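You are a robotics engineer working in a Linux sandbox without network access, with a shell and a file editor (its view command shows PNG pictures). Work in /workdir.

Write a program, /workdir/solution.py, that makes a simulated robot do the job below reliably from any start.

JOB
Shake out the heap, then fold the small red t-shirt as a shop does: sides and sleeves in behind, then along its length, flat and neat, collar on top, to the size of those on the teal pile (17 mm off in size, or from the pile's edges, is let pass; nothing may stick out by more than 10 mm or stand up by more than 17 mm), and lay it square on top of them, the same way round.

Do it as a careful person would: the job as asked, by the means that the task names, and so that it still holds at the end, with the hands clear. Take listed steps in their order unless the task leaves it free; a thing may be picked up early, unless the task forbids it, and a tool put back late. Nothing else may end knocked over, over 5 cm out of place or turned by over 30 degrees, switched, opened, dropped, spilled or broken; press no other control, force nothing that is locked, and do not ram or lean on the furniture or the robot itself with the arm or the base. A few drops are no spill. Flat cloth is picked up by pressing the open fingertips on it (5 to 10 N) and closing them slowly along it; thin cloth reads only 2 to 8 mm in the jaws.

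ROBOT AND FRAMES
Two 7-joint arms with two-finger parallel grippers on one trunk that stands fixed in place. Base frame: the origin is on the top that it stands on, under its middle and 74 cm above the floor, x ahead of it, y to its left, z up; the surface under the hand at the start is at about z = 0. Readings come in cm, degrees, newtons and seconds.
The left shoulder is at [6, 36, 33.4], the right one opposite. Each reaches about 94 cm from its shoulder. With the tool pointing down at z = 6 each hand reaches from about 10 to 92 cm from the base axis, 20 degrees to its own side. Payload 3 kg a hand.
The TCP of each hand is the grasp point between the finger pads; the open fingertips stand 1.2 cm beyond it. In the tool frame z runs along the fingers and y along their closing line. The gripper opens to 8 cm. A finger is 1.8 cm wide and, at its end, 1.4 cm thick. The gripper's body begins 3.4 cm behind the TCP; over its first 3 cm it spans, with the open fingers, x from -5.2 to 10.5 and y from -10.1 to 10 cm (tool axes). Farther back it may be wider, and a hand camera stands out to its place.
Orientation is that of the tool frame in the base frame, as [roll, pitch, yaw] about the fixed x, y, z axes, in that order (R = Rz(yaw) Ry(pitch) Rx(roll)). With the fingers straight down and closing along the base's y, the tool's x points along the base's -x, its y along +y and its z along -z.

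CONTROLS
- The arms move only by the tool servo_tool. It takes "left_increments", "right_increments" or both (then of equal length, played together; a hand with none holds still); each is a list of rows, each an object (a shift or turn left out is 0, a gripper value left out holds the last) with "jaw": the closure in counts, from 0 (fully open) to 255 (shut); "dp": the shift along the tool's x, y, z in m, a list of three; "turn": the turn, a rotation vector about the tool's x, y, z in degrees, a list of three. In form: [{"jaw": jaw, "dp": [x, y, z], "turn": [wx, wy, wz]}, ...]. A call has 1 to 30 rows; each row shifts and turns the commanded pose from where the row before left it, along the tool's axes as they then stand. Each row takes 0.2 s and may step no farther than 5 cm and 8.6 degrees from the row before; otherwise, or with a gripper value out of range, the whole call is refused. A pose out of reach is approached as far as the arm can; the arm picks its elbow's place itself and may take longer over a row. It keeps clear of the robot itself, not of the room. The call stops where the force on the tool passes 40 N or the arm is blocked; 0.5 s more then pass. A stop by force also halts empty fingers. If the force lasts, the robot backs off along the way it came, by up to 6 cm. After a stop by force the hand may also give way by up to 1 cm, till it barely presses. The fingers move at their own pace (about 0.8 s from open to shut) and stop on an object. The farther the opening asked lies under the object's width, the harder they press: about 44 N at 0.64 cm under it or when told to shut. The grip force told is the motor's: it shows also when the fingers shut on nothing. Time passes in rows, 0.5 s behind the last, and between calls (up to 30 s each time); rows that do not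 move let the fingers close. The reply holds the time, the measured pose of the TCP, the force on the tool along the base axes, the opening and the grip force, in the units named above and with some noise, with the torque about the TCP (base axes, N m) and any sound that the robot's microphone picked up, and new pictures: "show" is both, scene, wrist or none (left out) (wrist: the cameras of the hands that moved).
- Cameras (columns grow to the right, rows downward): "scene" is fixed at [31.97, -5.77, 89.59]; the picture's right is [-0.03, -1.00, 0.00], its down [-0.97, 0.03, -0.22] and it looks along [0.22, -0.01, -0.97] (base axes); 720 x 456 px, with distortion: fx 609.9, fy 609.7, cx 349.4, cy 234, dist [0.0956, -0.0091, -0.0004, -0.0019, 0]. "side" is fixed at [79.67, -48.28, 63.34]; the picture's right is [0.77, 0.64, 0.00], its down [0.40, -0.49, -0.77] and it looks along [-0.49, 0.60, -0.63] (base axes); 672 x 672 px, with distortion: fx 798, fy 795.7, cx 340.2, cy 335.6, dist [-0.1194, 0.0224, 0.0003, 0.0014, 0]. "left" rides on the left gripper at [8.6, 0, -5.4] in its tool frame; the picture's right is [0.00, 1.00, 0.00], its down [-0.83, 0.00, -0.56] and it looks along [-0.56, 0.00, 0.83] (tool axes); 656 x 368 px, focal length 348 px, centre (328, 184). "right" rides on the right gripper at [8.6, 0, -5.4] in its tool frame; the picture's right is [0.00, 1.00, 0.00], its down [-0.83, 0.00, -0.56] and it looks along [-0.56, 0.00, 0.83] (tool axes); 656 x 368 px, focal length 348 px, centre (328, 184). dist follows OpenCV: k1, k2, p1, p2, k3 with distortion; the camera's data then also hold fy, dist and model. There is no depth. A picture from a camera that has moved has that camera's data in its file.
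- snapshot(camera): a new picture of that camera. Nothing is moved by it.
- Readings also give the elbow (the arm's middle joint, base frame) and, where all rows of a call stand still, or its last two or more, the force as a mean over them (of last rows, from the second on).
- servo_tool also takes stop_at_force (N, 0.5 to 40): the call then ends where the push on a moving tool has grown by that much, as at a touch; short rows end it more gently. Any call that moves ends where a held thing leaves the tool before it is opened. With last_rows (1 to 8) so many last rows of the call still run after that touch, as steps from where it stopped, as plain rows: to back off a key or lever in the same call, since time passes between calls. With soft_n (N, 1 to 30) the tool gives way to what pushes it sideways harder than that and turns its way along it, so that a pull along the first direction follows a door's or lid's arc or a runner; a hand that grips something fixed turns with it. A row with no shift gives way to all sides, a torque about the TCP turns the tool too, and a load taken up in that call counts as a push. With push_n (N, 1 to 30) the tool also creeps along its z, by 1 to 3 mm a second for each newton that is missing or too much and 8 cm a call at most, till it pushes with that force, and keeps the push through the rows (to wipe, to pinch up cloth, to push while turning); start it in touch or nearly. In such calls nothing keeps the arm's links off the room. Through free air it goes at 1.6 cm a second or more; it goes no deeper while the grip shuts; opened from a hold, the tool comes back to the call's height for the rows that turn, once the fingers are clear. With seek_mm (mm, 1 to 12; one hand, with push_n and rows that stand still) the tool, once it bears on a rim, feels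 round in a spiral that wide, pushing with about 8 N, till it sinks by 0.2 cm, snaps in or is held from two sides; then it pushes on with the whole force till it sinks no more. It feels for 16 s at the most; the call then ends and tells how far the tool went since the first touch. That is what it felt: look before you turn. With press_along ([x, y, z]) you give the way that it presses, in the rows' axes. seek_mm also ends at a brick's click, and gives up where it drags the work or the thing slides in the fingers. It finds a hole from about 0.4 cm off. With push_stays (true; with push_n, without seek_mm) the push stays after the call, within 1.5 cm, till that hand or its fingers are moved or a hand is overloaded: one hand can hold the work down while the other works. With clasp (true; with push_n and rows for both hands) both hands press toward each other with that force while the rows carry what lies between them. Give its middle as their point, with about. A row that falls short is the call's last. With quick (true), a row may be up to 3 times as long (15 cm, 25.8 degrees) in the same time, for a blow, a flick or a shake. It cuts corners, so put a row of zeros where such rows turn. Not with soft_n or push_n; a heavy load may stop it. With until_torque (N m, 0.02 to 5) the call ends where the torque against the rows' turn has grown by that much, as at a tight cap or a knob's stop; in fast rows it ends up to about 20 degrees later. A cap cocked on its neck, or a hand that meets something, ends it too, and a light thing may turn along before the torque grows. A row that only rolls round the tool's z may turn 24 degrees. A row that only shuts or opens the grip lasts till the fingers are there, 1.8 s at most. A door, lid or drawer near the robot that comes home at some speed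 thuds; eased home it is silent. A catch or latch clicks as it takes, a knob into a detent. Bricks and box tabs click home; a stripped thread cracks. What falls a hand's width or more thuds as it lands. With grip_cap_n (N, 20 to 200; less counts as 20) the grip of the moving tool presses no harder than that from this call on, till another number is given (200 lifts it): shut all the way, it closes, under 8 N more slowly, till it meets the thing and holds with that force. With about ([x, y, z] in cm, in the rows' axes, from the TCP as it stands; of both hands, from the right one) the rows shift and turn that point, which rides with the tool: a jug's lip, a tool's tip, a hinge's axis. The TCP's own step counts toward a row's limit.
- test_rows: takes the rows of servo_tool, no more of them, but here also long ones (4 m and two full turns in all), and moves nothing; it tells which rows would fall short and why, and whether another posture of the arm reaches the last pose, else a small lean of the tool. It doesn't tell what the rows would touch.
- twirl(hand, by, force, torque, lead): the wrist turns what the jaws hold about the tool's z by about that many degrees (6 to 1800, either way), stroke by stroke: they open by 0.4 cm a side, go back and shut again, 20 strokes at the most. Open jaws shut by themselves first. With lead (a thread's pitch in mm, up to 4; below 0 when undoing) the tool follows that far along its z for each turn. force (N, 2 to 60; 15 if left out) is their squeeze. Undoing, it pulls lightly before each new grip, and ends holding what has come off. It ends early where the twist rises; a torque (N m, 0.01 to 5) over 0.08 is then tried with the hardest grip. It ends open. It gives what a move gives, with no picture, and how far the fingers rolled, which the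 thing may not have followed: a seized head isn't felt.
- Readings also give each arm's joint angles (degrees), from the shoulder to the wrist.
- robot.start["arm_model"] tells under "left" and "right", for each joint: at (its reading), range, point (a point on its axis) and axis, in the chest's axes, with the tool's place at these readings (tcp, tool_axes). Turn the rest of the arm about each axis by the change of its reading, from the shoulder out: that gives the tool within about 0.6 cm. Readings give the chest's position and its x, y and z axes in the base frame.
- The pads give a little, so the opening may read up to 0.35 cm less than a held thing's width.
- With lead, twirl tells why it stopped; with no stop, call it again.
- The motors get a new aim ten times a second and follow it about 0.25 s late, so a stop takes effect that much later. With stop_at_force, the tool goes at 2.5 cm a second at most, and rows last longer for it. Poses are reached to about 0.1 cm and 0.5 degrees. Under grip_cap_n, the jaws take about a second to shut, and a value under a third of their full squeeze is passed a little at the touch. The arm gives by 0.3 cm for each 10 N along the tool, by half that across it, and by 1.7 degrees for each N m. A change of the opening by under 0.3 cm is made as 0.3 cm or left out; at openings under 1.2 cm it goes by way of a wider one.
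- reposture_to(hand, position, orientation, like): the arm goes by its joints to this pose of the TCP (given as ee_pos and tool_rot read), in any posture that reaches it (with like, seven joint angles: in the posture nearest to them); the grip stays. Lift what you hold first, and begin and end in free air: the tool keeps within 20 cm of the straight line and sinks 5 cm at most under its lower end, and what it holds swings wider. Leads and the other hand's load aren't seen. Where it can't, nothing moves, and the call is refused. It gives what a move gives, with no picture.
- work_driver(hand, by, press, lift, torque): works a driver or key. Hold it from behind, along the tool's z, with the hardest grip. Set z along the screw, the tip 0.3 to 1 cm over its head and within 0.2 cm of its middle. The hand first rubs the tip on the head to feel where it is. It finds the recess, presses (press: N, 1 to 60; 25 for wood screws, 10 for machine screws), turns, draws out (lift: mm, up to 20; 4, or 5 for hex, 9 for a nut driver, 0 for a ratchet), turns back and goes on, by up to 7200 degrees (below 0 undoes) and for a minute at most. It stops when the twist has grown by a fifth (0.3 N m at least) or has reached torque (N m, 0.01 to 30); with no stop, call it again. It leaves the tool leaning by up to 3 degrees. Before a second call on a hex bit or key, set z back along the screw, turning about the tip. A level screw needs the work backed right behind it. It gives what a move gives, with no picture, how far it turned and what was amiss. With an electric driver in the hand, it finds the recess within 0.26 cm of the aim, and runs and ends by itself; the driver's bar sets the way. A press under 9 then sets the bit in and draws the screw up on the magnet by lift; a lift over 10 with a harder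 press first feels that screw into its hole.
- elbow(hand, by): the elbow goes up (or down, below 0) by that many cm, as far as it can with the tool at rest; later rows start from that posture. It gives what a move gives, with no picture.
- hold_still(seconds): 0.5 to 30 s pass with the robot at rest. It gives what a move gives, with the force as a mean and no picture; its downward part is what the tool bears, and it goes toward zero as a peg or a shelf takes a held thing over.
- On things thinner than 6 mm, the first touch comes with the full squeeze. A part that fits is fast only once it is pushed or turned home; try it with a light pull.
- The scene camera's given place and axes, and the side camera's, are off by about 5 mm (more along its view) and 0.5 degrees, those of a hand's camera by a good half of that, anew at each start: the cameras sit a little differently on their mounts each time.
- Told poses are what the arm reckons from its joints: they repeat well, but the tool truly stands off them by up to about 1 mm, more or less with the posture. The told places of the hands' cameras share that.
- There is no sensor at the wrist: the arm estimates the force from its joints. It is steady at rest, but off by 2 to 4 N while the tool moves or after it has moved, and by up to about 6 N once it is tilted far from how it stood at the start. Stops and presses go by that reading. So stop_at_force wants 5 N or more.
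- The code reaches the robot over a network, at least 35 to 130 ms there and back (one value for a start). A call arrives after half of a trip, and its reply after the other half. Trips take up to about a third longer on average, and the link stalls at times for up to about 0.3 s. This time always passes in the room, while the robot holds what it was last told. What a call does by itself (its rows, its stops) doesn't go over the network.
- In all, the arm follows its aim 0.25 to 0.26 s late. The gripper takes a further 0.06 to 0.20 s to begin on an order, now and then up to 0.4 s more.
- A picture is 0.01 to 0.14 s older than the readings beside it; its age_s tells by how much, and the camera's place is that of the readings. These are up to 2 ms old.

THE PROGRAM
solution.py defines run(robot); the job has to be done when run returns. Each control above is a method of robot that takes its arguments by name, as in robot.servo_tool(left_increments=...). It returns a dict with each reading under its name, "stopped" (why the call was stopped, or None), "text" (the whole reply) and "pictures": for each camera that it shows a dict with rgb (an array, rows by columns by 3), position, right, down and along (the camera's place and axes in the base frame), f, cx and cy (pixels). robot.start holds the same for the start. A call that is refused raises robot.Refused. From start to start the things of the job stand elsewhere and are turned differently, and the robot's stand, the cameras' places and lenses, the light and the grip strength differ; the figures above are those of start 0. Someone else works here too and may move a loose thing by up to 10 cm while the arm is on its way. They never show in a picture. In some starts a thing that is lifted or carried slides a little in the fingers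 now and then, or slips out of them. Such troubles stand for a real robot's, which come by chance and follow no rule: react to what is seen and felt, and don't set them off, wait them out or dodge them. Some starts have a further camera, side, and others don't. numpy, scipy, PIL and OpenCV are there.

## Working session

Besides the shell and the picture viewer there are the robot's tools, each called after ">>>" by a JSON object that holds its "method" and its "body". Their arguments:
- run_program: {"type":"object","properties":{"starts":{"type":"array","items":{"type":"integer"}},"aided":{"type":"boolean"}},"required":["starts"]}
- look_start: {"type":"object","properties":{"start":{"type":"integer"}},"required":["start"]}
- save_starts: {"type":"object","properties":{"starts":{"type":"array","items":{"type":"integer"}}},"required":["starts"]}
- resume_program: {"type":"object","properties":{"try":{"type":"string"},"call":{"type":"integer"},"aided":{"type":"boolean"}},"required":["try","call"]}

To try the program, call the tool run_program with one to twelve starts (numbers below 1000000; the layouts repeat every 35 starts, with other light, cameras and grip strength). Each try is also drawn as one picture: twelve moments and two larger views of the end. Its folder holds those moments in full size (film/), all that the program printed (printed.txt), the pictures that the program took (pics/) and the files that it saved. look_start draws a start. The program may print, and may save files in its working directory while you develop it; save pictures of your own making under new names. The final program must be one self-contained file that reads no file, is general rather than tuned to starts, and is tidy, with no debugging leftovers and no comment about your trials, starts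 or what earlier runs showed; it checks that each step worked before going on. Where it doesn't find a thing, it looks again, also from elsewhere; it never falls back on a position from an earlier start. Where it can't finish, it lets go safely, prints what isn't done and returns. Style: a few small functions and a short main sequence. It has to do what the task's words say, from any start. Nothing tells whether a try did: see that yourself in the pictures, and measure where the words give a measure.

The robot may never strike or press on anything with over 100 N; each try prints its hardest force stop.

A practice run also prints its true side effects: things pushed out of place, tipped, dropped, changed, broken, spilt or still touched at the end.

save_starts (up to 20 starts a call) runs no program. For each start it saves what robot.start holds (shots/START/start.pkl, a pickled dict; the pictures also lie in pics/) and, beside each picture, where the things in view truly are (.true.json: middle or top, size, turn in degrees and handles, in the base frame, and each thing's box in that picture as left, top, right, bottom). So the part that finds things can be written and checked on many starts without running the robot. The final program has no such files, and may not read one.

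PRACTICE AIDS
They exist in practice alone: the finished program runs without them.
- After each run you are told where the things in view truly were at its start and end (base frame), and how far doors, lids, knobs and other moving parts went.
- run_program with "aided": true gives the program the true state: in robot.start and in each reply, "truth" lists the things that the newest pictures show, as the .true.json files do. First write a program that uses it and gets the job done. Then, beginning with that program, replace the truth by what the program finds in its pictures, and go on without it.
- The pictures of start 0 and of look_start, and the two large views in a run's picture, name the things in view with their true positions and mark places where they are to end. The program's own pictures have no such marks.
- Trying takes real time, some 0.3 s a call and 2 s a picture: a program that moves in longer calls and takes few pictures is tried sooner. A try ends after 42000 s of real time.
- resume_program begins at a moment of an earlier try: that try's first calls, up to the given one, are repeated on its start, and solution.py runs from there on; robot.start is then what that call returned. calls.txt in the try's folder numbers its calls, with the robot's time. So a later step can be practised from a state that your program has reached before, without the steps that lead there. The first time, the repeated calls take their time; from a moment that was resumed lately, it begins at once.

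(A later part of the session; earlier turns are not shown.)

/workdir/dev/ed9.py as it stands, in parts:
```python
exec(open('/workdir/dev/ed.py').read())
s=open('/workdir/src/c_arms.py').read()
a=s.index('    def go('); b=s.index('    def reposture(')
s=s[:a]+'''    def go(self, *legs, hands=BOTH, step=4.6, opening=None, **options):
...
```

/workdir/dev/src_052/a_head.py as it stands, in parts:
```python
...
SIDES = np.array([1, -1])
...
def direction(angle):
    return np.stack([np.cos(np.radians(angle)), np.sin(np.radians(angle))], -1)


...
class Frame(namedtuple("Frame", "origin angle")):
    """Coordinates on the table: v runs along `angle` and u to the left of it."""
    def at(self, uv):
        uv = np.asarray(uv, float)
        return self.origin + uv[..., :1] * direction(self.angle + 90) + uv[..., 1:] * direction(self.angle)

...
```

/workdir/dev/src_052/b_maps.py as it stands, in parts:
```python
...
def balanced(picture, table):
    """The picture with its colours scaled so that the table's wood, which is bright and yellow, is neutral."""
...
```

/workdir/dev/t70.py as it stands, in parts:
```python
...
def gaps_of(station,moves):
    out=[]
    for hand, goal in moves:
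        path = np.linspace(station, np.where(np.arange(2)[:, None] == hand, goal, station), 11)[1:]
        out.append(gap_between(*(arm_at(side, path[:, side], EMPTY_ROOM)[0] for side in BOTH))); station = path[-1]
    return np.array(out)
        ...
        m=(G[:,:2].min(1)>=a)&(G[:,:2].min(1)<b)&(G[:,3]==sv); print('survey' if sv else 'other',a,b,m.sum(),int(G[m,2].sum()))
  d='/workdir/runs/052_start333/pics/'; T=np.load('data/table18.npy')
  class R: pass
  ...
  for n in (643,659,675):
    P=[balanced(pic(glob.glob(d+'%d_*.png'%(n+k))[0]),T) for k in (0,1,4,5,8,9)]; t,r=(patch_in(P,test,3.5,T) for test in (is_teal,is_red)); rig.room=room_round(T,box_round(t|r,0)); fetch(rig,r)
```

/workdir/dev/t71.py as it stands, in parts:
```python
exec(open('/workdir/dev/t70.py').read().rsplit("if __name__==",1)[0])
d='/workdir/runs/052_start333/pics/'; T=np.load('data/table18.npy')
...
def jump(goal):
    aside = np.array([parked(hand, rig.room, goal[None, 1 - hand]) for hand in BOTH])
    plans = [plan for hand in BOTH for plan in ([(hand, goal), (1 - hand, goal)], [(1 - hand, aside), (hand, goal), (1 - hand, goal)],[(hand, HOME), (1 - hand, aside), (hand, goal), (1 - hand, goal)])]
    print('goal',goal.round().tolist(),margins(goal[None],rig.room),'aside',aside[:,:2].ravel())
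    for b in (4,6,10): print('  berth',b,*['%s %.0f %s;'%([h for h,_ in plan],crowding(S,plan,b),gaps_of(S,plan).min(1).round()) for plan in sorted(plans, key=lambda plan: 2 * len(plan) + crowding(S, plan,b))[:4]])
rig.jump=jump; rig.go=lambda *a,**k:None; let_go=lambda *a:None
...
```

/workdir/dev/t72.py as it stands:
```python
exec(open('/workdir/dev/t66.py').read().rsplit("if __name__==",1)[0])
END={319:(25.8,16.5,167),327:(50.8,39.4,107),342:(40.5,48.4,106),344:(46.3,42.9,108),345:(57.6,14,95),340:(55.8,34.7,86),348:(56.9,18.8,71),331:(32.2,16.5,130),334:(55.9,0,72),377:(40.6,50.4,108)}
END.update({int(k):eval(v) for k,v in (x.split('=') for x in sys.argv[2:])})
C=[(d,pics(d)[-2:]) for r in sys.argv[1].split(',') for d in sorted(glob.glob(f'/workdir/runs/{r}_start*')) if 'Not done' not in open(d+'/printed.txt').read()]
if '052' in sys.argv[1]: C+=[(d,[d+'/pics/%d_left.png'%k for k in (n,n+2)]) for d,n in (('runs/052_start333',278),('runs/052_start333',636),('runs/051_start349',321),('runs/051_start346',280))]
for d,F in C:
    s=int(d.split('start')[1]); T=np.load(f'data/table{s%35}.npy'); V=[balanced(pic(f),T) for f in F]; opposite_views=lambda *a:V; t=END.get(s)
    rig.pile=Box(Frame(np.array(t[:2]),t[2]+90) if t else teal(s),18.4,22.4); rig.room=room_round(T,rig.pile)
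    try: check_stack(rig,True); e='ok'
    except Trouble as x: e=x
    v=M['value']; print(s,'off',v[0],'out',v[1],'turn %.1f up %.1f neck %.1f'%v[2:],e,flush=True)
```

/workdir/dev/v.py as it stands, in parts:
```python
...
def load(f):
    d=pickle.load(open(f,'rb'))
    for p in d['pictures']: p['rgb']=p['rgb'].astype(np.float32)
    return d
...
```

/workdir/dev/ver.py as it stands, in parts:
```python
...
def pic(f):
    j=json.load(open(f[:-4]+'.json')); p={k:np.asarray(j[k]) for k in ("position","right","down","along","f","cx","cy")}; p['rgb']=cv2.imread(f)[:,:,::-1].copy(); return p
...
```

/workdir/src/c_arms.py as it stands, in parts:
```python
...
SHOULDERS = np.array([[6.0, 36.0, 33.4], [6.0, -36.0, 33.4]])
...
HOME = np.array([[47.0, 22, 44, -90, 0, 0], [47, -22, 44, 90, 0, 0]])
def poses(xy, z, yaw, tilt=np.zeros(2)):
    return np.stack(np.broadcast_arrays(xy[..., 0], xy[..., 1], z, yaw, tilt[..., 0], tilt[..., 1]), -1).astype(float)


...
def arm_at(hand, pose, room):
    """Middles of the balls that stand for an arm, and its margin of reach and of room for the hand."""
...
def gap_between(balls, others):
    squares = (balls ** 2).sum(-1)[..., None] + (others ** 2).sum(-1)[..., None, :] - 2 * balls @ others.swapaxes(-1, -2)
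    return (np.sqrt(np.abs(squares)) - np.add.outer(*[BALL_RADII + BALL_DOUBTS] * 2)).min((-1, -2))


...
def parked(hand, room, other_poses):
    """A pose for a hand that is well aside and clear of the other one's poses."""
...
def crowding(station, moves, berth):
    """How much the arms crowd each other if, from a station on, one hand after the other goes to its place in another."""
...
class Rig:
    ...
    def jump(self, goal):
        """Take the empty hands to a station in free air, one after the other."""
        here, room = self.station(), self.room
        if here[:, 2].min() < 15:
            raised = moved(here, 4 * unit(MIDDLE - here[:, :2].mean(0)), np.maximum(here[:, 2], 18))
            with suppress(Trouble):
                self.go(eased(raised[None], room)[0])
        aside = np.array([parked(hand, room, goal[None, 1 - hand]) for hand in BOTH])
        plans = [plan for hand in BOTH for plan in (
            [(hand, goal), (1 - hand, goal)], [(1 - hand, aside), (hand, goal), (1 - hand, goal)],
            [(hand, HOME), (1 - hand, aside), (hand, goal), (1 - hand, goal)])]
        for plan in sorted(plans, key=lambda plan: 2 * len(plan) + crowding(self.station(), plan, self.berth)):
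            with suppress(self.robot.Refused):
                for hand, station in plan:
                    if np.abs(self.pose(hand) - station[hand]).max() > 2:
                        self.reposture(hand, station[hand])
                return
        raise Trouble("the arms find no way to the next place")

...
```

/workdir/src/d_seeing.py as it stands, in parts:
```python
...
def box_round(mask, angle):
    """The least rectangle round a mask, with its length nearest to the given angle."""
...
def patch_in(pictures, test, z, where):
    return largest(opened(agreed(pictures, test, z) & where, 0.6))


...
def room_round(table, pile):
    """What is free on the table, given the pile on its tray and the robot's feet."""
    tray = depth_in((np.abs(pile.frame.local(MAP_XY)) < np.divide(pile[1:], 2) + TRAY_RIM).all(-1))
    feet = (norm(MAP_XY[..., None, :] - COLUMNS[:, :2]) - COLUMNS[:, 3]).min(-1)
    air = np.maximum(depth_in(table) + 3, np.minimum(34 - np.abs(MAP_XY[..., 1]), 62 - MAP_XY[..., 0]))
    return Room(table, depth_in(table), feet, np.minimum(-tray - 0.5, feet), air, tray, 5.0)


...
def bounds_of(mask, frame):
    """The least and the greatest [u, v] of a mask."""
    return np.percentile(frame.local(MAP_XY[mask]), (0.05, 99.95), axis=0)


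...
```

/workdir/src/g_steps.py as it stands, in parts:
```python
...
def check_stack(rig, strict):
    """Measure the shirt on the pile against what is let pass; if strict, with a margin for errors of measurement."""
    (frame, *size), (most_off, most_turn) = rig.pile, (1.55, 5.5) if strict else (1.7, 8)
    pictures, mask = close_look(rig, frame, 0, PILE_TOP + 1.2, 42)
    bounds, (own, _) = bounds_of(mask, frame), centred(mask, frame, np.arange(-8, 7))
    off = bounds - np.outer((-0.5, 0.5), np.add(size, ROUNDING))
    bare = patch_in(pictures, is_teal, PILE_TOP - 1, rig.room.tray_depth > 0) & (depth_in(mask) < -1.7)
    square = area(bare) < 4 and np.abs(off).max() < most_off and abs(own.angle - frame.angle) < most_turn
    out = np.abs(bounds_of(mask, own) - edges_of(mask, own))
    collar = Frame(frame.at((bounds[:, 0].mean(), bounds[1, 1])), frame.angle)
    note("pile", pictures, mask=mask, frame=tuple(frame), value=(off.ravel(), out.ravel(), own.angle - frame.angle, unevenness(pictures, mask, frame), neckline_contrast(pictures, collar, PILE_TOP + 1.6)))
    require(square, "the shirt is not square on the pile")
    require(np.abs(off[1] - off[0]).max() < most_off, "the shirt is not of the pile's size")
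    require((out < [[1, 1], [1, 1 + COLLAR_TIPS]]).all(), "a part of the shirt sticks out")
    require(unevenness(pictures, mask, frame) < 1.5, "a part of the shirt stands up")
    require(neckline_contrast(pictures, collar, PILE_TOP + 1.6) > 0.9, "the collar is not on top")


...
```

```bash
cd /workdir && python - <<'E'
import re
p='src/g_steps.py'; s=open(p).read()
a="""    collar = Frame(frame.at((bounds[:, 0].mean(), bounds[1, 1])), frame.angle)
"""
b="""    collar = Frame(own.at((0, bounds_of(mask, own)[1, 1])), own.angle)
"""
assert a in s; open(p,'w').write(s.replace(a,b))
E
head -20 dev/v.py; cat dev/t66.py | head -20; time python dev/t72.py 049,051,052
```

```text
"""v.py RUN starts... [--tags a,b] : top views of saved looks in the shirt's frame"""
import pickle, sys, glob, cv2, numpy as np
exec(''.join(open(f).read() for f in sorted(glob.glob('/workdir/src/[a-z]_*.py'))))
np.set_printoptions(precision=1,suppress=True,linewidth=200)
def load(f):
    d=pickle.load(open(f,'rb'))
    for p in d['pictures']: p['rgb']=p['rgb'].astype(np.float32)
    return d
def top(d,S=7,u=(-28,28),v=(-8,46),z=0.3,which=None,mark=True):
    fr=Frame(*d['frame']) if 'frame' in d else Frame(MAP_XY[d['mask']].mean(0)-(19,0),0)
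    uv=np.stack(np.meshgrid(np.arange(u[1],u[0],-1/S),np.arange(v[1],v[0],-1/S)),-1); xy=fr.at(uv)
    im=np.zeros(xy.shape[:2]+(3,)); w=np.zeros(xy.shape[:2])-1e9
    for i,p in enumerate(d['pictures']):
        if which is not None and i!=which: continue
        c,seen=sample(p,xy,z); q=np.where(seen,-norm(xy-p['position'][:2])*(len(d['pictures'])>2)-i*0.01,-1e8); m=q>w; im[m]=c[m]; w[m]=q[m]
    im=np.clip(im*np.array([215,200,170]),0,255).astype(np.uint8)[:,:,::-1].copy()
    px=lambda q:(int((u[1]-q[0])*S),int((v[1]-q[1])*S))
    t=d['truth']
    if t and mark:
        for i,c in enumerate(t['own_corners']+[t['neck']]):
"""tray fits on saved views, plain and overexposed"""
exec(open('/workdir/dev/ver.py').read().split("if __name__==")[0])
np.set_printoptions(precision=1,suppress=True,linewidth=250)
OLD={}; exec(open('/workdir/dev/final_051.py').read(),OLD)
class R: pass
rig=R(); M={}
def note(tag,p,value=None,**k): M.update(k,value=value,pictures=p)
def pairs(d):
    F=pics(d); J=[json.load(open(f[:-4]+'.json')) for f in F]; i=0
    while i<len(F)-1:
        t=[np.array(j['position'])+50*np.array(j['along']) for j in J[i:i+2]]
        if norm(t[0]-t[1])<9 and abs(t[0][2]-t[1][2])<0.5 and all(51.3<j['position'][2]<54.3 for j in J[i:i+2]) and norm(np.subtract(J[i]['position'],J[i+1]['position']))>10 and F[i][-8:]==F[i+1][-8:]: yield F[i:i+2],np.mean(t,0)[:2]; i+=1
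        elif all(51.3<j['position'][2]<54.3 for j in J[i:i+2]) and F[i][-8:]==F[i+1][-8:] and np.dot(J[i]['right'],J[i+1]['right'])<-0.9: yield F[i:i+2],np.mean(t,0)[:2]; i+=1
        i+=1
def bright(p,T,level):
    c,seen=sample(p,MAP_XY[::4,::4],0); g=max(1,level/np.percentile(c[seen&T[::4,::4]][:,1],60)); return dict(p,rgb=np.clip(p['rgb']*float(g),0,255).astype(np.uint8))
def cases(runs):
    for r in runs:
        d='/workdir/runs/'+r; s=int(r.split('start')[1]); T=np.load(f'/workdir/data/table{s%35}.npy'); a=teal(s).angle
        for F,c in pairs(d): yield r[-3:]+'/'+os.path.basename(F[0])[:-4],[pic(f) for f in F],T,Frame(c,a)
315 off [ 0.1 -0.3 -0.5 -0.9] out [0.1 0.2 0.  0.5] turn 0.3 up 0.4 neck 2.0 ok
316 off [-0.6  0.2 -0.1 -0.1] out [0.2 0.1 0.4 0.8] turn 0.7 up 0.5 neck 1.8 ok
317 off [ 0.2 -0.5  0.3 -1. ] out [0.5 0.1 0.3 0.6] turn -2.3 up 0.4 neck 2.0 ok
318 off [1.2 0.3 1.  0.8] out [0.3 0.3 0.3 1. ] turn 1.0 up 0.7 neck 1.8 ok
319 off [ 0.4 -0.5  0.4 -0.2] out [0.1 0.3 0.2 1. ] turn -3.6 up 0.5 neck 2.1 ok
320 off [-0.5  0.2 -0.9 -0.5] out [0.1 0.1 0.2 1. ] turn 0.6 up 0.7 neck 1.9 ok
321 off [0.1 0.2 0.  0.5] out [0.2 0.3 0.2 0.8] turn -0.5 up 0.4 neck 2.1 ok
322 off [ 0.6 -0.4  1.4 -0.4] out [0.4 0.1 0.3 0.9] turn 4.4 up 0.3 neck 2.0 ok
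323 off [-0.2  0.  -0.8 -0.1] out [0.2 0.1 0.1 0.6] turn 0.7 up 0.5 neck 2.1 ok
324 off [-0.4 -0.6 -0.9 -0.6] out [0.1 0.4 0.3 0.9] turn -2.3 up 0.4 neck 2.0 ok
325 off [ 0.6 -0.6  0.3 -0.2] out [0.2 0.1 0.7 1.4] turn 4.8 up 0.4 neck 2.1 ok
326 off [ 0.3 -0.6 -0.1 -0.1] out [0.1 0.1 0.  0.8] turn 5.4 up 0.7 neck 2.0 ok
327 off [ 0.8 -0.2  1.1  0.1] out [0.4 0.3 0.3 0.5] turn 3.7 up 0.7 neck 2.0 ok
339 off [ 0.2 -0.1 -0.1 -0.4] out [0.3 0.2 0.1 0.8] turn -1.2 up 0.6 neck 1.7 ok
340 off [-0.8  0.3 -0.3 -0.2] out [0.2 0.1 0.1 0.4] turn -5.0 up 0.4 neck 1.8 ok
341 off [-1.  -0.1 -1.3 -0.6] out [0.1 0.2 0.2 0.6] turn -2.8 up 0.6 neck 2.2 ok
342 off [-2.6  0.2 -2.6  0.6] out [0.1 0.1 0.5 0.7] turn 1.8 up 0.6 neck 1.1 the shirt is not square on the pile
343 off [-0.5 -1.1  0.7 -0.4] out [0.3 0.3 0.2 1. ] turn -4.2 up 0.5 neck 1.9 ok
344 off [ 0.7 -0.9  0.2 -1.3] out [0.7 0.3 0.6 0.7] turn 3.4 up 0.8 neck 2.0 ok
345 off [-0.5  0.8 -0.4 -0.1] out [0.5 0.3 1.  0.9] turn 0.4 up 0.9 neck 1.8 ok
346 off [ 0.2 -0.3 -0.4 -1.3] out [0.1 0.3 0.4 0.8] turn -3.6 up 0.8 neck 2.0 ok
347 off [ 0.4  0.1  0.2 -0.7] out [0.3 0.1 0.2 0.7] turn 0.1 up 0.4 neck 2.0 ok
348 off [-0.5 -0.   0.1 -0.6] out [0.7 0.3 0.3 0.8] turn 0.7 up 0.7 neck 2.0 ok
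349 off [ 0.4 -0.1  0.7 -0. ] out [0.4 0.3 0.2 1.3] turn -2.1 up 0.6 neck 1.8 ok
329 off [-0.4 -0.2  0.4 -0.7] out [0.3 0.3 0.1 0.9] turn 1.9 up 0.4 neck 2.0 ok
330 off [-0.3  0.4  0.   0.1] out [0.2 0.1 0.4 0.5] turn 0.7 up 0.7 neck 1.8 ok
331 off [ 0.1 -0.2  0.2 -0.7] out [0.4 0.1 0.4 0.9] turn 4.1 up 0.3 neck 2.0 ok
332 off [-0.4 -0.6 -0.1 -0.6] out [0.3 0.1 0.1 0.7] turn -1.9 up 0.8 neck 1.9 ok
334 off [ 0.2 -0.1 -0.6 -0.4] out [0.1 0.2 0.1 0.7] turn 0.8 up 0.5 neck 1.9 ok
335 off [-0.4 -0.6 -0.1 -1.2] out [0.3 0.1 0.  0.7] turn 7.6 up 0.7 neck 1.9 the shirt is not square on the pile
336 off [-0.4  0.5 -0.5 -0.1] out [0.1 0.1 0.4 0.7] turn -2.3 up 0.6 neck 2.1 ok
337 off [-0.3  0.  -0.4 -0.9] out [0.1 0.1 0.  1.3] turn -5.3 up 0.6 neck 2.0 ok
338 off [ 0.1 -0.8 -0.1 -1.3] out [0.4 0.3 0.5 1. ] turn -2.5 up 0.4 neck 2.0 ok
377 off [-0.3  0.  -0.7 -0.7] out [0.4 0.2 0.4 0.5] turn -1.6 up 0.6 neck 1.9 ok
333 off [ 0.2 -0.2  0.5  0.2] out [0.2 0.6 0.1 1.2] turn -5.9 up 0.9 neck 1.6 the shirt is not square on the pile
333 off [0.7 0.9 0.7 0.9] out [0.1 0.4 0.1 1.1] turn 0.7 up 0.4 neck 1.7 ok
349 off [ 0.7 -0.4  0.2 -0.7] out [0.4 0.2 0.3 1.3] turn -4.2 up 1.0 neck 2.1 okTraceback (most recent call last):
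  File "/workdir/dev/t72.py", line 7, in <module>
    s=int(d.split('start')[1]); T=np.load(f'data/table{s%35}.npy'); V=[balanced(pic(f),T) for f in F]; opposite_views=lambda *a:V; t=END.get(s)
                                                                                ~~~^^^
  File "<string>", line 6, in pic
FileNotFoundError: [Errno 2] No such file or directory: 'runs/051_start346/pics/282_left.json'

real	4m50.974s
user	4m50.203s
sys	0m1.262s
```

```bash
cd /workdir && time python dev/t71.py
```

```text
hands (0,)
goal [[33.0, 15.0, 23.0, -51.0, 4.0, 9.0], [37.0, -62.0, 27.0, 45.0, 0.0, 0.0]] [2.1] aside [ 43.6  22.3  36.6 -61.7]
  berth 4 [0, 1] 0 [18. 23.]; [1, 0] 0 [23. 30.]; [1, 0, 1] 0 [23. 30. 30.]; [0, 1, 0] 0 [19. 29. 30.];
  berth 6 [0, 1] 0 [18. 23.]; [1, 0] 0 [23. 30.]; [1, 0, 1] 0 [23. 30. 30.]; [0, 1, 0] 0 [19. 29. 30.];
  berth 10 [0, 1] 0 [18. 23.]; [1, 0] 0 [23. 30.]; [1, 0, 1] 0 [23. 30. 30.]; [0, 1, 0] 0 [19. 29. 30.];
614.6000000000001 Frame(origin=array([ 32.7, -15.4]), angle=np.float64(-73.65617267641929)) 28.525587717175263 1.3296621450305206
[-3.6 -0.9]
hands (0, 1)
goal [[54.0, -11.0, 16.0, -164.0, -23.0, -7.0], [22.0, -21.0, 16.0, 16.0, -40.0, -12.0]] [5.] aside [ 43.6  22.3  36.6 -61.7]
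  berth 4 [1, 0] 0 [19.  5.]; [1, 0, 1] 0 [23. 30.  5.]; [0, 1, 0] 0 [19. 21.  5.]; [0, 1, 0, 1] 0 [19. 27. 30.  5.];
  berth 6 [1, 0] 1 [19.  5.]; [1, 0, 1] 1 [23. 30.  5.]; [0, 1, 0] 1 [19. 21.  5.]; [0, 1, 0, 1] 1 [19. 27. 30.  5.];
  berth 10 [1, 0] 7 [19.  5.]; [1, 0, 1] 9 [23. 30.  5.]; [0, 1, 0, 1] 9 [19. 27. 30.  5.]; [0, 1, 0] 13 [19. 21.  5.];
hands (0, 1)
goal [[22.0, -21.0, 16.0, 16.0, 0.0, 0.0], [54.0, -11.0, 16.0, 196.0, 0.0, 0.0]] [-0.6] aside [ 43.6  22.3  40.6 -16. ]
  berth 4 [0, 1] 12 [2. 3.]; [0, 1, 0] 28 [19. 17. -3.]; [1, 0, 1, 0] 28 [19. 24. 17. -3.]; [0, 1, 0, 1] 33 [19. 21. -4.  3.];
  berth 6 [0, 1] 37 [2. 3.]; [0, 1, 0] 42 [19. 17. -3.]; [1, 0, 1, 0] 42 [19. 24. 17. -3.]; [0, 1, 0, 1] 66 [19. 21. -4.  3.];
  berth 10 [0, 1, 0] 76 [19. 17. -3.]; [1, 0, 1, 0] 76 [19. 24. 17. -3.]; [0, 1] 99 [2. 3.]; [1, 0] 107 [15. -7.];
real	0m1.395s
user	0m1.511s
sys	0m0.124s
```

```bash
cd /workdir && cat > dev/t73.py <<'E'
exec(open('/workdir/dev/t70.py').read().rsplit("if __name__==",1)[0])
d='/workdir/runs/052_start333/pics/'; T=np.load('data/table18.npy'); n=755
P=[balanced(pic(glob.glob(d+'%d_*.png'%(n+k))[0]),T) for k in (0,1,4,5,8,9)]; t,r=(patch_in(P,test,3.5,T) for test in (is_teal,is_red))
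room=room_round(T,box_round(t,0)); hand=1
for other in ([22.0, -21.0, 16.0, 16.0, 0.0, 0.0],[30,-25,16,0,0,0],[40,-30,16,-45,0,0],[28,-15,16,-45,0,0]):
    other_poses=np.array([other],float)
    spots = np.concatenate([reach * direction(SIDES[hand] * np.arange(40, -61, -10)) for reach in (40, 30, 55)])
    spots = poses(SHOULDERS[hand, :2] + spots, 32, -45 * SIDES[hand])
    balls, margin = arm_at(hand, spots, room)
    gap = gap_between(balls, arm_at(1 - hand, other_poses[:, None], room)[0]).min(0)
    print(other); print(margin.reshape(3,-1)); print(gap.reshape(3,-1)); print(parked(hand,room,other_poses))
E
python dev/t73.py; tail -40 runs/052_start333/calls.txt
```

```text
[22.0, -21.0, 16.0, 16.0, 0.0, 0.0]
[[ 2.1  3.5  3.   2.7  2.6  2.7  3.   3.5  4.1  4.9  5.6]
 [-5.4 -6.1 -7.4 -8.2 -8.4 -8.2 -7.4 -6.1 -5.4 -5.4 -5.4]
 [ 2.1  3.2  6.2 10.5 16.3 17.4 17.  16.4 15.5 14.5 11.8]]
[[  0.8   0.7   0.9   1.2   1.5   2.    2.6   3.5  -0.3  -5.6  -9.4]
 [  0.8   0.7   0.9   1.2   1.5   1.3  -1.4  -1.7  -5.1  -4.1  -5.5]
 [  0.8   0.7   0.9   1.2   1.5   2.    2.6   3.5   0.8  -4.7 -10.1]]
[ 40.6 -16.   32.   45.    0.    0. ]
[30, -25, 16, 0, 0, 0]
[[ 2.1  3.5  3.   2.7  2.6  2.7  3.   3.5  4.1  4.9  5.6]
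 [-5.4 -6.1 -7.4 -8.2 -8.4 -8.2 -7.4 -6.1 -5.4 -5.4 -5.4]
 [ 2.1  3.2  6.2 10.5 16.3 17.4 17.  16.4 15.5 14.5 11.8]]
[[  0.2   0.3   0.6   1.2   1.9   1.8   0.6  -1.7  -6.2 -10.6  -9.7]
 [  0.2   0.3   0.6   1.2  -2.4  -7.3  -4.8  -5.7  -6.   -7.1  -7. ]
 [  0.2   0.3   0.6   1.2   1.9   2.8   3.7   1.3  -3.9  -7.9 -13.5]]
[ 57.7 -17.2  32.   45.    0.    0. ]
[40, -30, 16, -45, 0, 0]
[[ 2.1  3.5  3.   2.7  2.6  2.7  3.   3.5  4.1  4.9  5.6]
 [-5.4 -6.1 -7.4 -8.2 -8.4 -8.2 -7.4 -6.1 -5.4 -5.4 -5.4]
 [ 2.1  3.2  6.2 10.5 16.3 17.4 17.  16.4 15.5 14.5 11.8]]
[[  4.5   4.8   5.1  -0.6  -6.9  -3.7  -4.4  -6.7  -9.1  -8.7 -10.7]
 [  4.5   4.8   5.4   1.7  -2.9  -6.1  -7.3  -5.8  -6.1  -8.2  -8.1]
 [  4.5   4.8   5.4   6.1   6.4   6.7   1.8  -2.5  -5.9 -11.   -9.1]]
[ 60.2 -26.4  32.   45.    0.    0. ]
[28, -15, 16, -45, 0, 0]
[[ 2.1  3.5  3.   2.7  2.6  2.7  3.   3.5  4.1  4.9  5.6]
 [-5.4 -6.1 -7.4 -8.2 -8.4 -8.2 -7.4 -6.1 -5.4 -5.4 -5.4]
 [ 2.1  3.2  6.2 10.5 16.3 17.4 17.  16.4 15.5 14.5 11.8]]
[[  6.    6.2   6.7   7.3   7.8   5.9   2.3  -0.   -4.3  -3.6  -5.7]
 [  6.    6.2   6.7   7.3   7.6   2.6  -2.6  -7.1  -6.8  -5.6  -6.4]
 [  6.    6.2   6.7   7.3   7.8   8.4   8.8   6.7   0.2  -6.7 -12.1]]
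[ 57.7 -17.2  32.   45.    0.    0. ]
673 1199.5 s reposture_to
674 1199.5 s snapshot
675 1219.5 s reposture_to
676 1222.4 s reposture_to
677 1222.5 s test_rows
678 1224.3 s servo_tool
679 1224.4 s test_rows
680 1226.1 s servo_tool
681 1228.1 s servo_tool
682 1229.4 s servo_tool
683 1231.2 s servo_tool
684 1239.9 s servo_tool
685 1241.2 s servo_tool
686 1241.2 s test_rows
687 1243.7 s servo_tool
688 1243.8 s test_rows
689 1245.6 s servo_tool
690 1245.7 s test_rows
691 1250.6 s servo_tool
692 1253.2 s servo_tool
693 1253.2 s test_rows
694 1258.4 s servo_tool
695 1260.8 s servo_tool
696 1260.9 s test_rows
697 1262.0 s servo_tool
698 1264.1 s reposture_to
699 1268.6 s reposture_to
700 1268.7 s snapshot
701 1268.7 s snapshot
702 1270.1 s reposture_to
703 1271.5 s reposture_to
704 1271.6 s snapshot
705 1271.6 s snapshot
706 1273.2 s reposture_to
707 1274.8 s reposture_to
708 1274.9 s snapshot
709 1274.9 s snapshot
710 1277.2 s reposture_to
711 1280.9 s reposture_to
712 1283.7 s reposture_to
```

```bash
cd /workdir && python - <<'E'
p='src/c_arms.py'; s=open(p).read()
a="""        aside = np.array([parked(hand, room, goal[None, 1 - hand]) for hand in BOTH])
        plans = [plan for hand in BOTH for plan in (
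"""
b="""        asides = np.array([[parked(hand, room, other[None, 1 - hand]) for hand in BOTH] for other in (goal, HOME)])
        plans = [plan for aside, hand in product(asides, BOTH) for plan in (
"""
if a in s: open(p,'w').write(s.replace(a,b))
print(b in open(p).read())
E
grep -n "collar = Frame(own" src/g_steps.py
cat > dev/t74.py <<'E'
exec(open('/workdir/dev/t70.py').read().rsplit("if __name__==",1)[0])
d='/workdir/runs/052_start333/pics/'; T=np.load('data/table18.npy'); n=755
P=[balanced(pic(glob.glob(d+'%d_*.png'%(n+k))[0]),T) for k in (0,1,4,5,8,9)]; t,r=(patch_in(P,test,3.5,T) for test in (is_teal,is_red))
room=room_round(T,box_round(t,0)); S=poses(np.array([[42, 20], [42, -20]]), 47, 0, np.array([-45, 0]))
goal=np.array([[22.0, -21.0, 16.0, 16.0, 0.0, 0.0], [54.0, -11.0, 16.0, 196.0, 0.0, 0.0]])
asides = np.array([[parked(hand, room, other[None, 1 - hand]) for hand in BOTH] for other in (goal, HOME)]); print(asides)
plans = [plan for aside,hand in product(asides,BOTH) for plan in ([(hand, goal), (1 - hand, goal)], [(1 - hand, aside), (hand, goal), (1 - hand, goal)],[(hand, HOME), (1 - hand, aside), (hand, goal), (1 - hand, goal)])]
for b in (6,10): print('berth',b,*['%s %.0f %s;'%([h for h,_ in plan],crowding(S,plan,b),gaps_of(S,plan).min(1).round()) for plan in sorted(plans, key=lambda plan: 2 * len(plan) + crowding(S, plan,b))[:4]])
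E
python dev/t74.py && sh dev/final.sh && time timeout 500 python dev/fake.py all 2>&1 | tail -20
```

```text
True
232:    collar = Frame(own.at((0, bounds_of(mask, own)[1, 1])), own.angle)
[[[ 43.6  22.3  32.  -45.    0.    0. ]
  [ 40.6 -16.   32.   45.    0.    0. ]]

 [[ 43.6  22.3  32.  -45.    0.    0. ]
  [ 36.6 -61.7  32.   45.    0.    0. ]]]
berth 6 [0, 1] 40 [2. 2.]; [0, 1] 40 [2. 2.]; [0, 1, 0] 44 [19. 17. -3.]; [0, 1, 0] 44 [19. 17. -3.];
berth 10 [0, 1, 0] 78 [19. 17. -3.]; [0, 1, 0] 78 [19. 17. -3.]; [1, 0, 1, 0] 78 [19. 24. 17. -3.]; [1, 0, 1, 0] 78 [19. 24. 17. -3.];
unused global {'CUFF_LOW', 'CUFF_HIGH'}
1516 lines; longest 128 0
Setback: the shirt is not square on the pile
Setback: the shirt is not square on the pile
Setback: the shirt is not square on the pile
Setback: the shirt is not square on the pile
Setback: the shirt is not square on the pile
Setback: the shirt is not square on the pile
Setback: the shirt is not square on the pile
Setback: the shirt is not square on the pile
Setback: the shirt is not square on the pile
Setback: the shirt is not square on the pile
Setback: the shirt is not square on the pile
Setback: the shirt is not square on the pile
Not done: the red shirt does not lie neatly folded on the pile.

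real	5m27.458s
user	5m26.147s
sys	0m2.221s
```

```bash
cd /workdir && python - <<'E'
p='src/c_arms.py'; s=open(p).read()
a="""        aside = np.array([parked(hand, room, goal[None, 1 - hand]) for hand in BOTH])
        plans = [plan for hand in BOTH for plan in (
"""
b="""        asides = np.array([[parked(hand, room, other[None, 1 - hand]) for hand in BOTH] for other in (goal, HOME)])
        plans = [plan for aside, hand in product(asides, BOTH) for plan in (
"""
assert b in s; open(p,'w').write(s.replace(b,a))
E
sh dev/final.sh && cp solution.py dev/final_053.py && rm -rf dev/src_053 && cp -r src dev/src_053 && diff dev/final_052.py solution.py; grep -n '"clock"' dev/*.py | head -3; python -c "
import pickle,glob
d=pickle.load(open(sorted(glob.glob('shots/*/start.pkl'))[0],'rb')); print('clock' in d, type(d['clock']))"
```

```text
unused global {'CUFF_LOW', 'CUFF_HIGH'}
1516 lines; longest 128 0
234a235
> WIDE_GAP = 12.0  # the same for the gap between a working and an idle arm
402c403
<     return spots[np.argmax(np.minimum(np.minimum(margin, gap / 2 - 1), COMFORT))]
---
>     return spots[np.argmax(np.minimum(np.minimum(margin, gap / 2 - 1), COMFORT) + 0.02 * np.minimum(gap, WIDE_GAP))]
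421c422,426
< def crowding(station, moves):
---
> def arm_gaps(path):
>     return gap_between(*(arm_at(hand, path[..., hand, :], EMPTY_ROOM)[0] for hand in BOTH))
> 
> 
> def crowding(station, moves, berth):
426c431
<         gaps.append(gap_between(*(arm_at(side, path[:, side], EMPTY_ROOM)[0] for side in BOTH)))
---
>         gaps.append(arm_gaps(path))
428c433
<     return np.maximum(4 - np.array(gaps), 0).sum()
---
>     return np.maximum(berth - np.array(gaps), 0).sum()
446a452
>         self.berth = 6  # that the empty arms give each other; wider once they have met
527a534
>             self.berth += 4
541c548
<         for plan in sorted(plans, key=lambda plan: 2 * len(plan) + crowding(self.station(), plan)):
---
>         for plan in sorted(plans, key=lambda plan: 2 * len(plan) + crowding(self.station(), plan, self.berth)):
820c827
<     return cv2.erode(np.nan_to_num(heights), np.ones((11, 11))).max() - np.nanmedian(heights)
---
>     return cv2.erode(np.nan_to_num(heights), np.ones((19, 19))).max() - np.nanmedian(heights)  # specks are false matches
1184a1192
>     merits += 0.15 * np.minimum(arm_gaps(paths).min(1), WIDE_GAP)
1238c1246,1247
< ATTEMPTS = 6  # at the whole job
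---
> ATTEMPTS = 12  # at the whole job
> PATIENCE = 3600  # seconds after which no further attempt is begun
1439,1441c1448,1450
< def check_stack(rig, doubt):
<     """Measure the shirt on the pile against what is let pass, less the doubt about where its edges are."""
<     frame, *size = rig.pile
---
> def check_stack(rig, strict):
>     """Measure the shirt on the pile against what is let pass; if strict, with a margin for errors of measurement."""
>     (frame, *size), (most_off, most_turn) = rig.pile, (1.55, 5.5) if strict else (1.7, 8)
1443c1452
<     bounds, edges = bounds_of(mask, frame), edges_of(mask, frame)
---
>     bounds, (own, _) = bounds_of(mask, frame), centred(mask, frame, np.arange(-8, 7))
1446,1450c1455,1461
<     collar = Frame(frame.at((bounds[:, 0].mean(), bounds[1, 1])), frame.angle)
<     require(area(bare) < 4 and np.abs(off).max() < 1.7 - doubt, "the shirt is not square on the pile")
<     require(np.abs(off[1] - off[0]).max() < 1.7 - doubt, "the shirt is not of the pile's size")
<     require((np.abs(bounds - edges) < [[1, 1], [1, 1 + COLLAR_TIPS]]).all(), "a part of the shirt sticks out")
<     require(unevenness(pictures, mask, frame) < 1.6, "a part of the shirt stands up")
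---
>     square = area(bare) < 4 and np.abs(off).max() < most_off and abs(own.angle - frame.angle) < most_turn
>     out = np.abs(bounds_of(mask, own) - edges_of(mask, own))
>     collar = Frame(own.at((0, bounds_of(mask, own)[1, 1])), own.angle)
>     require(square, "the shirt is not square on the pile")
>     require(np.abs(off[1] - off[0]).max() < most_off, "the shirt is not of the pile's size")
>     require((out < [[1, 1], [1, 1 + COLLAR_TIPS]]).all(), "a part of the shirt sticks out")
>     require(unevenness(pictures, mask, frame) < 1.5, "a part of the shirt stands up")
1476c1487
< def do_job(rig, doubt):
---
> def do_job(rig, strict):
1485c1496
<     check_stack(rig, doubt)
---
>     check_stack(rig, strict)
1492c1503
<             do_job(rig, doubt=0.15 if attempt < 2 else 0)
---
>             do_job(rig, strict=attempt < 2)
1499c1510
<             if isinstance(trouble, NoRoom):
---
>             if isinstance(trouble, NoRoom) or rig.now["clock"] > PATIENCE:
dev/ed21.py:28:sub('g_','if isinstance(trouble, NoRoom):','if isinstance(trouble, NoRoom) or rig.now["clock"] > PATIENCE:')
dev/final_053.py:1510:            if isinstance(trouble, NoRoom) or rig.now["clock"] > PATIENCE:
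True <class 'float'>
```

>>> {"method": "run_program", "body": {"starts": [368,366,350,351,352,353,354,355,356,357,358,359]}}

```text
start 368: the program ran to its end; ended at 470 s after 244 calls; force stops 0; side effects: none; picture: runs/053_start368/film.png
truly, at the start (base frame, cm): small red t-shirt middle [55.4, -9.1, 3.1], its own corners (two of the hem, then the upper outer ends) [[57.1, -6.1, 0.8], [54.7, -7.3, 0.1], [45.4, -6.3, 0.1], [64.0, -14.9, 0.2]], the middle of its top edge [53.2, -13.2, 0.2], 21% lying open; folded teal t-shirt middle [34.6, 17.3, 3.6], turned 142.0 degrees; folded teal t-shirt middle [34.3, 16.0, 1.5], turned 139.0 degrees; t-shirt tray middle [34.7, 16.6, 0.5], turned 141.0 degrees
truly, at the end (base frame, cm): small red t-shirt middle [36.6, 19.0, 5.9], its own corners (two of the hem, then the upper outer ends) [[33.7, 8.9, 5.7], [27.3, 13.9, 5.4], [34.7, 14.0, 5.3], [32.6, 18.6, 6.2]], the middle of its top edge [28.5, 11.0, 5.2], 27% lying open; folded teal t-shirt middle [35.1, 17.6, 3.6], turned 142.0 degrees; folded teal t-shirt middle [34.7, 16.2, 1.5], turned 139.0 degrees; t-shirt tray middle [35.1, 16.9, 0.5], turned 140.0 degrees
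The red shirt lies folded on the pile.

start 366: the program ran to its end; ended at 817 s after 444 calls; force stops 1, the hardest at 50 N; side effects: none; picture: runs/053_start366/film.png
truly, at the start (base frame, cm): small red t-shirt middle [61.8, -2.3, 3.1], its own corners (two of the hem, then the upper outer ends) [[62.7, 0.9, 0.8], [60.7, -0.8, 0.1], [51.4, -2.3, 0.1], [71.6, -5.8, 0.2]], the middle of its top edge [60.8, -6.9, 0.2], 21% lying open; folded teal t-shirt middle [31.4, 15.9, 3.6], turned 131.0 degrees; folded teal t-shirt middle [30.5, 15.4, 1.5], turned 128.0 degrees; t-shirt tray middle [31.3, 15.2, 0.5], turned 130.0 degrees
truly, at the end (base frame, cm): small red t-shirt middle [32.8, 16.3, 5.9], its own corners (two of the hem, then the upper outer ends) [[27.1, 9.2, 5.2], [21.7, 13.3, 5.0], [33.0, 11.1, 7.2], [28.1, 14.4, 5.7]], the middle of its top edge [24.3, 8.4, 4.8], 28% lying open; folded teal t-shirt middle [31.8, 16.3, 3.6], turned 131.0 degrees; folded teal t-shirt middle [30.9, 15.7, 1.5], turned 128.0 degrees; t-shirt tray middle [31.7, 15.6, 0.5], turned 130.0 degrees
Setback: the arms have no room for the next move
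The red shirt lies folded on the pile.

start 350: the program ran to its end; ended at 524 s after 278 calls; force stops 1, the hardest at 50 N; side effects: none; picture: runs/053_start350/film.png
truly, at the start (base frame, cm): small red t-shirt middle [55.9, -9.7, 3.1], its own corners (two of the hem, then the upper outer ends) [[59.1, -8.6, 0.8], [56.6, -7.9, 0.1], [50.1, -1.1, 0.1], [58.6, -19.7, 0.2]], the middle of its top edge [51.5, -11.4, 0.2], 21% lying open; folded teal t-shirt middle [54.7, 26.7, 3.6], turned 68.0 degrees; folded teal t-shirt middle [53.8, 26.4, 1.5], turned 65.0 degrees; t-shirt tray middle [54.1, 26.5, 0.5], turned 66.0 degrees
truly, at the end (base frame, cm): small red t-shirt middle [55.8, 26.6, 5.8], its own corners (two of the hem, then the upper outer ends) [[44.8, 25.9, 5.0], [48.6, 33.4, 5.4], [50.4, 23.6, 6.2], [54.9, 32.5, 5.6]], the middle of its top edge [45.4, 31.5, 4.8], 28% lying open; folded teal t-shirt middle [54.7, 26.7, 3.6], turned 68.0 degrees; folded teal t-shirt middle [53.8, 26.4, 1.5], turned 65.0 degrees; t-shirt tray middle [54.1, 26.5, 0.5], turned 66.0 degrees
The red shirt lies folded on the pile.

start 351: the program ran to its end; ended at 394 s after 219 calls; force stops 0; side effects: none; picture: runs/053_start351/film.png
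truly, at the start (base frame, cm): small red t-shirt middle [56.5, -6.5, 3.1], its own corners (two of the hem, then the upper outer ends) [[59.4, -4.7, 0.8], [56.7, -4.6, 0.1], [48.8, 0.4, 0.1], [61.6, -15.6, 0.2]], the middle of its top edge [52.7, -9.3, 0.2], 21% lying open; folded teal t-shirt middle [48.5, 34.9, 3.6], turned 112.0 degrees; folded teal t-shirt middle [47.7, 33.6, 1.5], turned 110.0 degrees; t-shirt tray middle [48.2, 34.3, 0.5], turned 111.0 degrees
truly, at the end (base frame, cm): small red t-shirt middle [49.1, 35.0, 5.8], its own corners (two of the hem, then the upper outer ends) [[41.0, 25.3, 5.1], [39.2, 36.2, 5.8], [47.9, 30.1, 6.3], [44.2, 37.1, 5.7]], the middle of its top edge [39.5, 30.0, 4.9], 27% lying open; folded teal t-shirt middle [48.5, 34.9, 3.6], turned 112.0 degrees; folded teal t-shirt middle [47.7, 33.6, 1.5], turned 110.0 degrees; t-shirt tray middle [48.2, 34.3, 0.5], turned 111.0 degrees
The red shirt lies folded on the pile.

start 352: the program ran to its end; ended at 403 s after 199 calls; force stops 0; side effects: none; picture: runs/053_start352/film.png
truly, at the start (base frame, cm): small red t-shirt middle [53.0, -3.0, 3.1], its own corners (two of the hem, then the upper outer ends) [[56.1, -1.6, 0.8], [53.5, -1.1, 0.1], [46.7, 5.3, 0.1], [56.3, -12.8, 0.2]], the middle of its top edge [48.7, -5.0, 0.2], 22% lying open; folded teal t-shirt middle [54.5, 29.7, 3.6], turned 87.0 degrees; folded teal t-shirt middle [53.3, 29.3, 1.5], turned 84.0 degrees; t-shirt tray middle [53.9, 29.3, 0.5], turned 86.0 degrees
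truly, at the end (base frame, cm): small red t-shirt middle [56.1, 29.8, 5.9], its own corners (two of the hem, then the upper outer ends) [[45.8, 27.1, 5.1], [46.9, 33.4, 5.8], [54.3, 26.2, 6.5], [53.2, 34.3, 6.6]], the middle of its top edge [44.1, 30.8, 4.8], 26% lying open; folded teal t-shirt middle [54.5, 29.7, 3.6], turned 87.0 degrees; folded teal t-shirt middle [53.3, 29.3, 1.5], turned 84.0 degrees; t-shirt tray middle [53.9, 29.3, 0.5], turned 86.0 degrees
The red shirt lies folded on the pile.

start 353: the program ran to its end; ended at 453 s after 233 calls; force stops 0; side effects: none; picture: runs/053_start353/film.png
truly, at the start (base frame, cm): small red t-shirt middle [52.9, 5.7, 3.1], its own corners (two of the hem, then the upper outer ends) [[56.0, 7.0, 0.8], [53.4, 7.6, 0.1], [46.6, 14.0, 0.1], [56.1, -4.1, 0.2]], the middle of its top edge [48.6, 3.8, 0.2], 22% lying open; folded teal t-shirt middle [37.0, 48.9, 3.6], turned 99.0 degrees; folded teal t-shirt middle [36.0, 48.8, 1.5], turned 96.0 degrees; t-shirt tray middle [36.6, 48.4, 0.5], turned 98.0 degrees
truly, at the end (base frame, cm): small red t-shirt middle [38.8, 48.4, 5.9], its own corners (two of the hem, then the upper outer ends) [[29.4, 46.1, 4.8], [26.4, 51.4, 5.1], [38.0, 43.1, 6.8], [36.6, 45.7, 6.2]], the middle of its top edge [27.8, 47.2, 5.0], 25% lying open; folded teal t-shirt middle [37.1, 48.9, 3.6], turned 99.0 degrees; folded teal t-shirt middle [36.0, 48.8, 1.5], turned 96.0 degrees; t-shirt tray middle [36.6, 48.4, 0.5], turned 98.0 degrees
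The red shirt lies folded on the pile.

start 354: the program ran to its end; ended at 1278 s after 716 calls; force stops 1, the hardest at 54 N; side effects: none; picture: runs/053_start354/film.png
truly, at the start (base frame, cm): small red t-shirt middle [49.7, 8.2, 3.1], its own corners (two of the hem, then the upper outer ends) [[50.2, 11.5, 0.8], [48.4, 9.5, 0.1], [39.4, 7.0, 0.1], [59.8, 5.9, 0.2]], the middle of its top edge [49.2, 3.5, 0.2], 21% lying open; folded teal t-shirt middle [25.8, 16.4, 3.6], turned 167.0 degrees; folded teal t-shirt middle [26.2, 15.1, 1.5], turned 165.0 degrees; t-shirt tray middle [26.1, 15.8, 0.5], turned 166.0 degrees
truly, at the end (base frame, cm): small red t-shirt middle [26.7, 16.7, 6.0], its own corners (two of the hem, then the upper outer ends) [[28.5, 7.6, 4.8], [17.5, 8.1, 5.3], [23.1, 15.1, 5.8], [29.1, 14.4, 6.0]], the middle of its top edge [24.4, 5.5, 4.8], 25% lying open; folded teal t-shirt middle [25.8, 16.4, 3.6], turned 167.0 degrees; folded teal t-shirt middle [26.3, 15.1, 1.5], turned 165.0 degrees; t-shirt tray middle [26.1, 15.8, 0.5], turned 166.0 degrees
Setback: the shirt is not of the pile's size
The red shirt lies folded on the pile.

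start 355: the program ran to its end; ended at 1920 s after 1073 calls; force stops 1, the hardest at 53 N; side effects: child tee is still touched; picture: runs/053_start355/film.png
truly, at the start (base frame, cm): small red t-shirt middle [55.0, -20.3, 3.1], its own corners (two of the hem, then the upper outer ends) [[58.1, -18.9, 0.8], [55.5, -18.5, 0.1], [48.5, -12.3, 0.1], [58.6, -30.1, 0.2]], the middle of its top edge [50.8, -22.4, 0.2], 21% lying open; folded teal t-shirt middle [60.7, 16.0, 3.6], turned 78.0 degrees; folded teal t-shirt middle [59.6, 15.8, 1.5], turned 76.0 degrees; t-shirt tray middle [60.1, 15.7, 0.5], turned 77.0 degrees
truly, at the end (base frame, cm): small red t-shirt middle [45.7, -23.0, 14.6], its own corners (two of the hem, then the upper outer ends) [[50.0, -26.9, 13.2], [47.0, -22.1, 44.2], [45.1, -19.5, 7.9], [49.9, -21.4, 0.1]], the middle of its top edge [41.4, -32.4, 0.2], 14% lying open; folded teal t-shirt middle [60.7, 16.0, 3.6], turned 78.0 degrees
Setback: the arms have no room for the next move
Setback: a move was cut short: stopped (left hand): the arm was blocked; the commanded pose is now the measured one
Setback: the shirt does not come to lie flat
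Setback: the arms have no room for the next move
Setback: the cloth slipped out of the fingers
Setback: the red shirt is not in view
Setback: the red shirt is not in view
Setback: the red shirt is not in view
Setback: the red shirt is not in view
Setback: the arms find no way to the next place
Setback: the red shirt is not in view
Setback: the red shirt is not in view
Not done: the red shirt does not lie neatly folded on the pile.

start 356: the program ran to its end; ended at 381 s after 202 calls; force stops 0; side effects: none; picture: runs/053_start356/film.png
truly, at the start (base frame, cm): small red t-shirt middle [58.3, -13.8, 3.1], its own corners (two of the hem, then the upper outer ends) [[61.6, -12.8, 0.8], [59.0, -12.0, 0.1], [53.0, -4.8, 0.1], [60.4, -23.9, 0.2]], the middle of its top edge [53.8, -15.2, 0.2], 21% lying open; folded teal t-shirt middle [57.7, 18.8, 3.6], turned 84.0 degrees; folded teal t-shirt middle [56.4, 18.4, 1.5], turned 81.0 degrees; t-shirt tray middle [57.1, 18.4, 0.5], turned 82.0 degrees
truly, at the end (base frame, cm): small red t-shirt middle [58.7, 18.8, 5.8], its own corners (two of the hem, then the upper outer ends) [[47.8, 15.9, 4.9], [50.3, 23.0, 5.7], [54.9, 15.8, 6.0], [54.7, 22.6, 6.3]], the middle of its top edge [47.1, 20.8, 4.8], 27% lying open; folded teal t-shirt middle [57.7, 18.8, 3.6], turned 84.0 degrees; folded teal t-shirt middle [56.4, 18.4, 1.5], turned 81.0 degrees; t-shirt tray middle [57.1, 18.4, 0.5], turned 82.0 degrees
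The red shirt lies folded on the pile.

start 357: the program ran to its end; ended at 443 s after 227 calls; force stops 2, the hardest at 60 N; side effects: none; picture: runs/053_start357/film.png
truly, at the start (base frame, cm): small red t-shirt middle [52.5, -2.3, 3.1], its own corners (two of the hem, then the upper outer ends) [[55.9, -2.0, 0.8], [53.6, -0.7, 0.1], [49.2, 7.6, 0.1], [52.4, -12.6, 0.2]], the middle of its top edge [47.8, -2.8, 0.2], 22% lying open; folded teal t-shirt middle [53.8, 30.9, 3.6], turned 89.0 degrees; folded teal t-shirt middle [52.6, 30.2, 1.5], turned 86.0 degrees; t-shirt tray middle [53.3, 30.4, 0.5], turned 87.0 degrees
truly, at the end (base frame, cm): small red t-shirt middle [55.4, 31.0, 5.9], its own corners (two of the hem, then the upper outer ends) [[46.0, 28.3, 5.3], [45.8, 33.5, 5.5], [52.1, 25.6, 6.2], [53.2, 36.6, 5.6]], the middle of its top edge [43.4, 32.2, 4.8], 26% lying open; folded teal t-shirt middle [53.9, 30.9, 3.6], turned 89.0 degrees; folded teal t-shirt middle [52.6, 30.2, 1.5], turned 86.0 degrees; t-shirt tray middle [53.3, 30.4, 0.5], turned 87.0 degrees
The red shirt lies folded on the pile.

start 358: the program ran to its end; ended at 411 s after 197 calls; force stops 1, the hardest at 54 N; side effects: none; picture: runs/053_start358/film.png
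truly, at the start (base frame, cm): small red t-shirt middle [46.0, -3.9, 3.1], its own corners (two of the hem, then the upper outer ends) [[49.3, -3.6, 0.8], [47.0, -2.3, 0.1], [42.3, 5.8, 0.1], [46.2, -14.3, 0.2]], the middle of its top edge [41.3, -4.6, 0.2], 21% lying open; folded teal t-shirt middle [53.3, 27.8, 3.6], turned 88.0 degrees; folded teal t-shirt middle [52.0, 26.9, 1.5], turned 85.0 degrees; t-shirt tray middle [52.8, 27.4, 0.5], turned 87.0 degrees
truly, at the end (base frame, cm): small red t-shirt middle [55.2, 27.7, 5.8], its own corners (two of the hem, then the upper outer ends) [[44.8, 26.2, 5.8], [44.3, 30.9, 5.6], [51.3, 23.8, 6.3], [55.0, 30.9, 5.7]], the middle of its top edge [44.0, 28.3, 6.1], 26% lying open; folded teal t-shirt middle [53.3, 27.8, 3.6], turned 88.0 degrees; folded teal t-shirt middle [52.0, 26.9, 1.5], turned 85.0 degrees; t-shirt tray middle [52.8, 27.4, 0.5], turned 87.0 degrees
The red shirt lies folded on the pile.

start 359: the program ran to its end; ended at 405 s after 201 calls; force stops 1, the hardest at 50 N; side effects: none; picture: runs/053_start359/film.png
truly, at the start (base frame, cm): small red t-shirt middle [49.1, -13.0, 3.1], its own corners (two of the hem, then the upper outer ends) [[52.3, -13.9, 0.8], [50.6, -11.9, 0.1], [49.3, -2.6, 0.1], [45.5, -22.7, 0.2]], the middle of its top edge [44.5, -11.9, 0.2], 21% lying open; folded teal t-shirt middle [54.0, 29.9, 3.6], turned 87.0 degrees; folded teal t-shirt middle [52.7, 29.0, 1.5], turned 84.0 degrees; t-shirt tray middle [53.5, 29.5, 0.5], turned 86.0 degrees
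truly, at the end (base frame, cm): small red t-shirt middle [55.8, 29.5, 5.7], its own corners (two of the hem, then the upper outer ends) [[45.3, 25.8, 5.4], [46.2, 32.5, 6.0], [52.0, 26.3, 6.6], [51.9, 31.6, 5.5]], the middle of its top edge [44.4, 30.0, 4.9], 28% lying open; folded teal t-shirt middle [54.0, 29.9, 3.6], turned 87.0 degrees; folded teal t-shirt middle [52.7, 29.0, 1.5], turned 84.0 degrees; t-shirt tray middle [53.5, 29.5, 0.5], turned 86.0 degrees
The red shirt lies folded on the pile.
```

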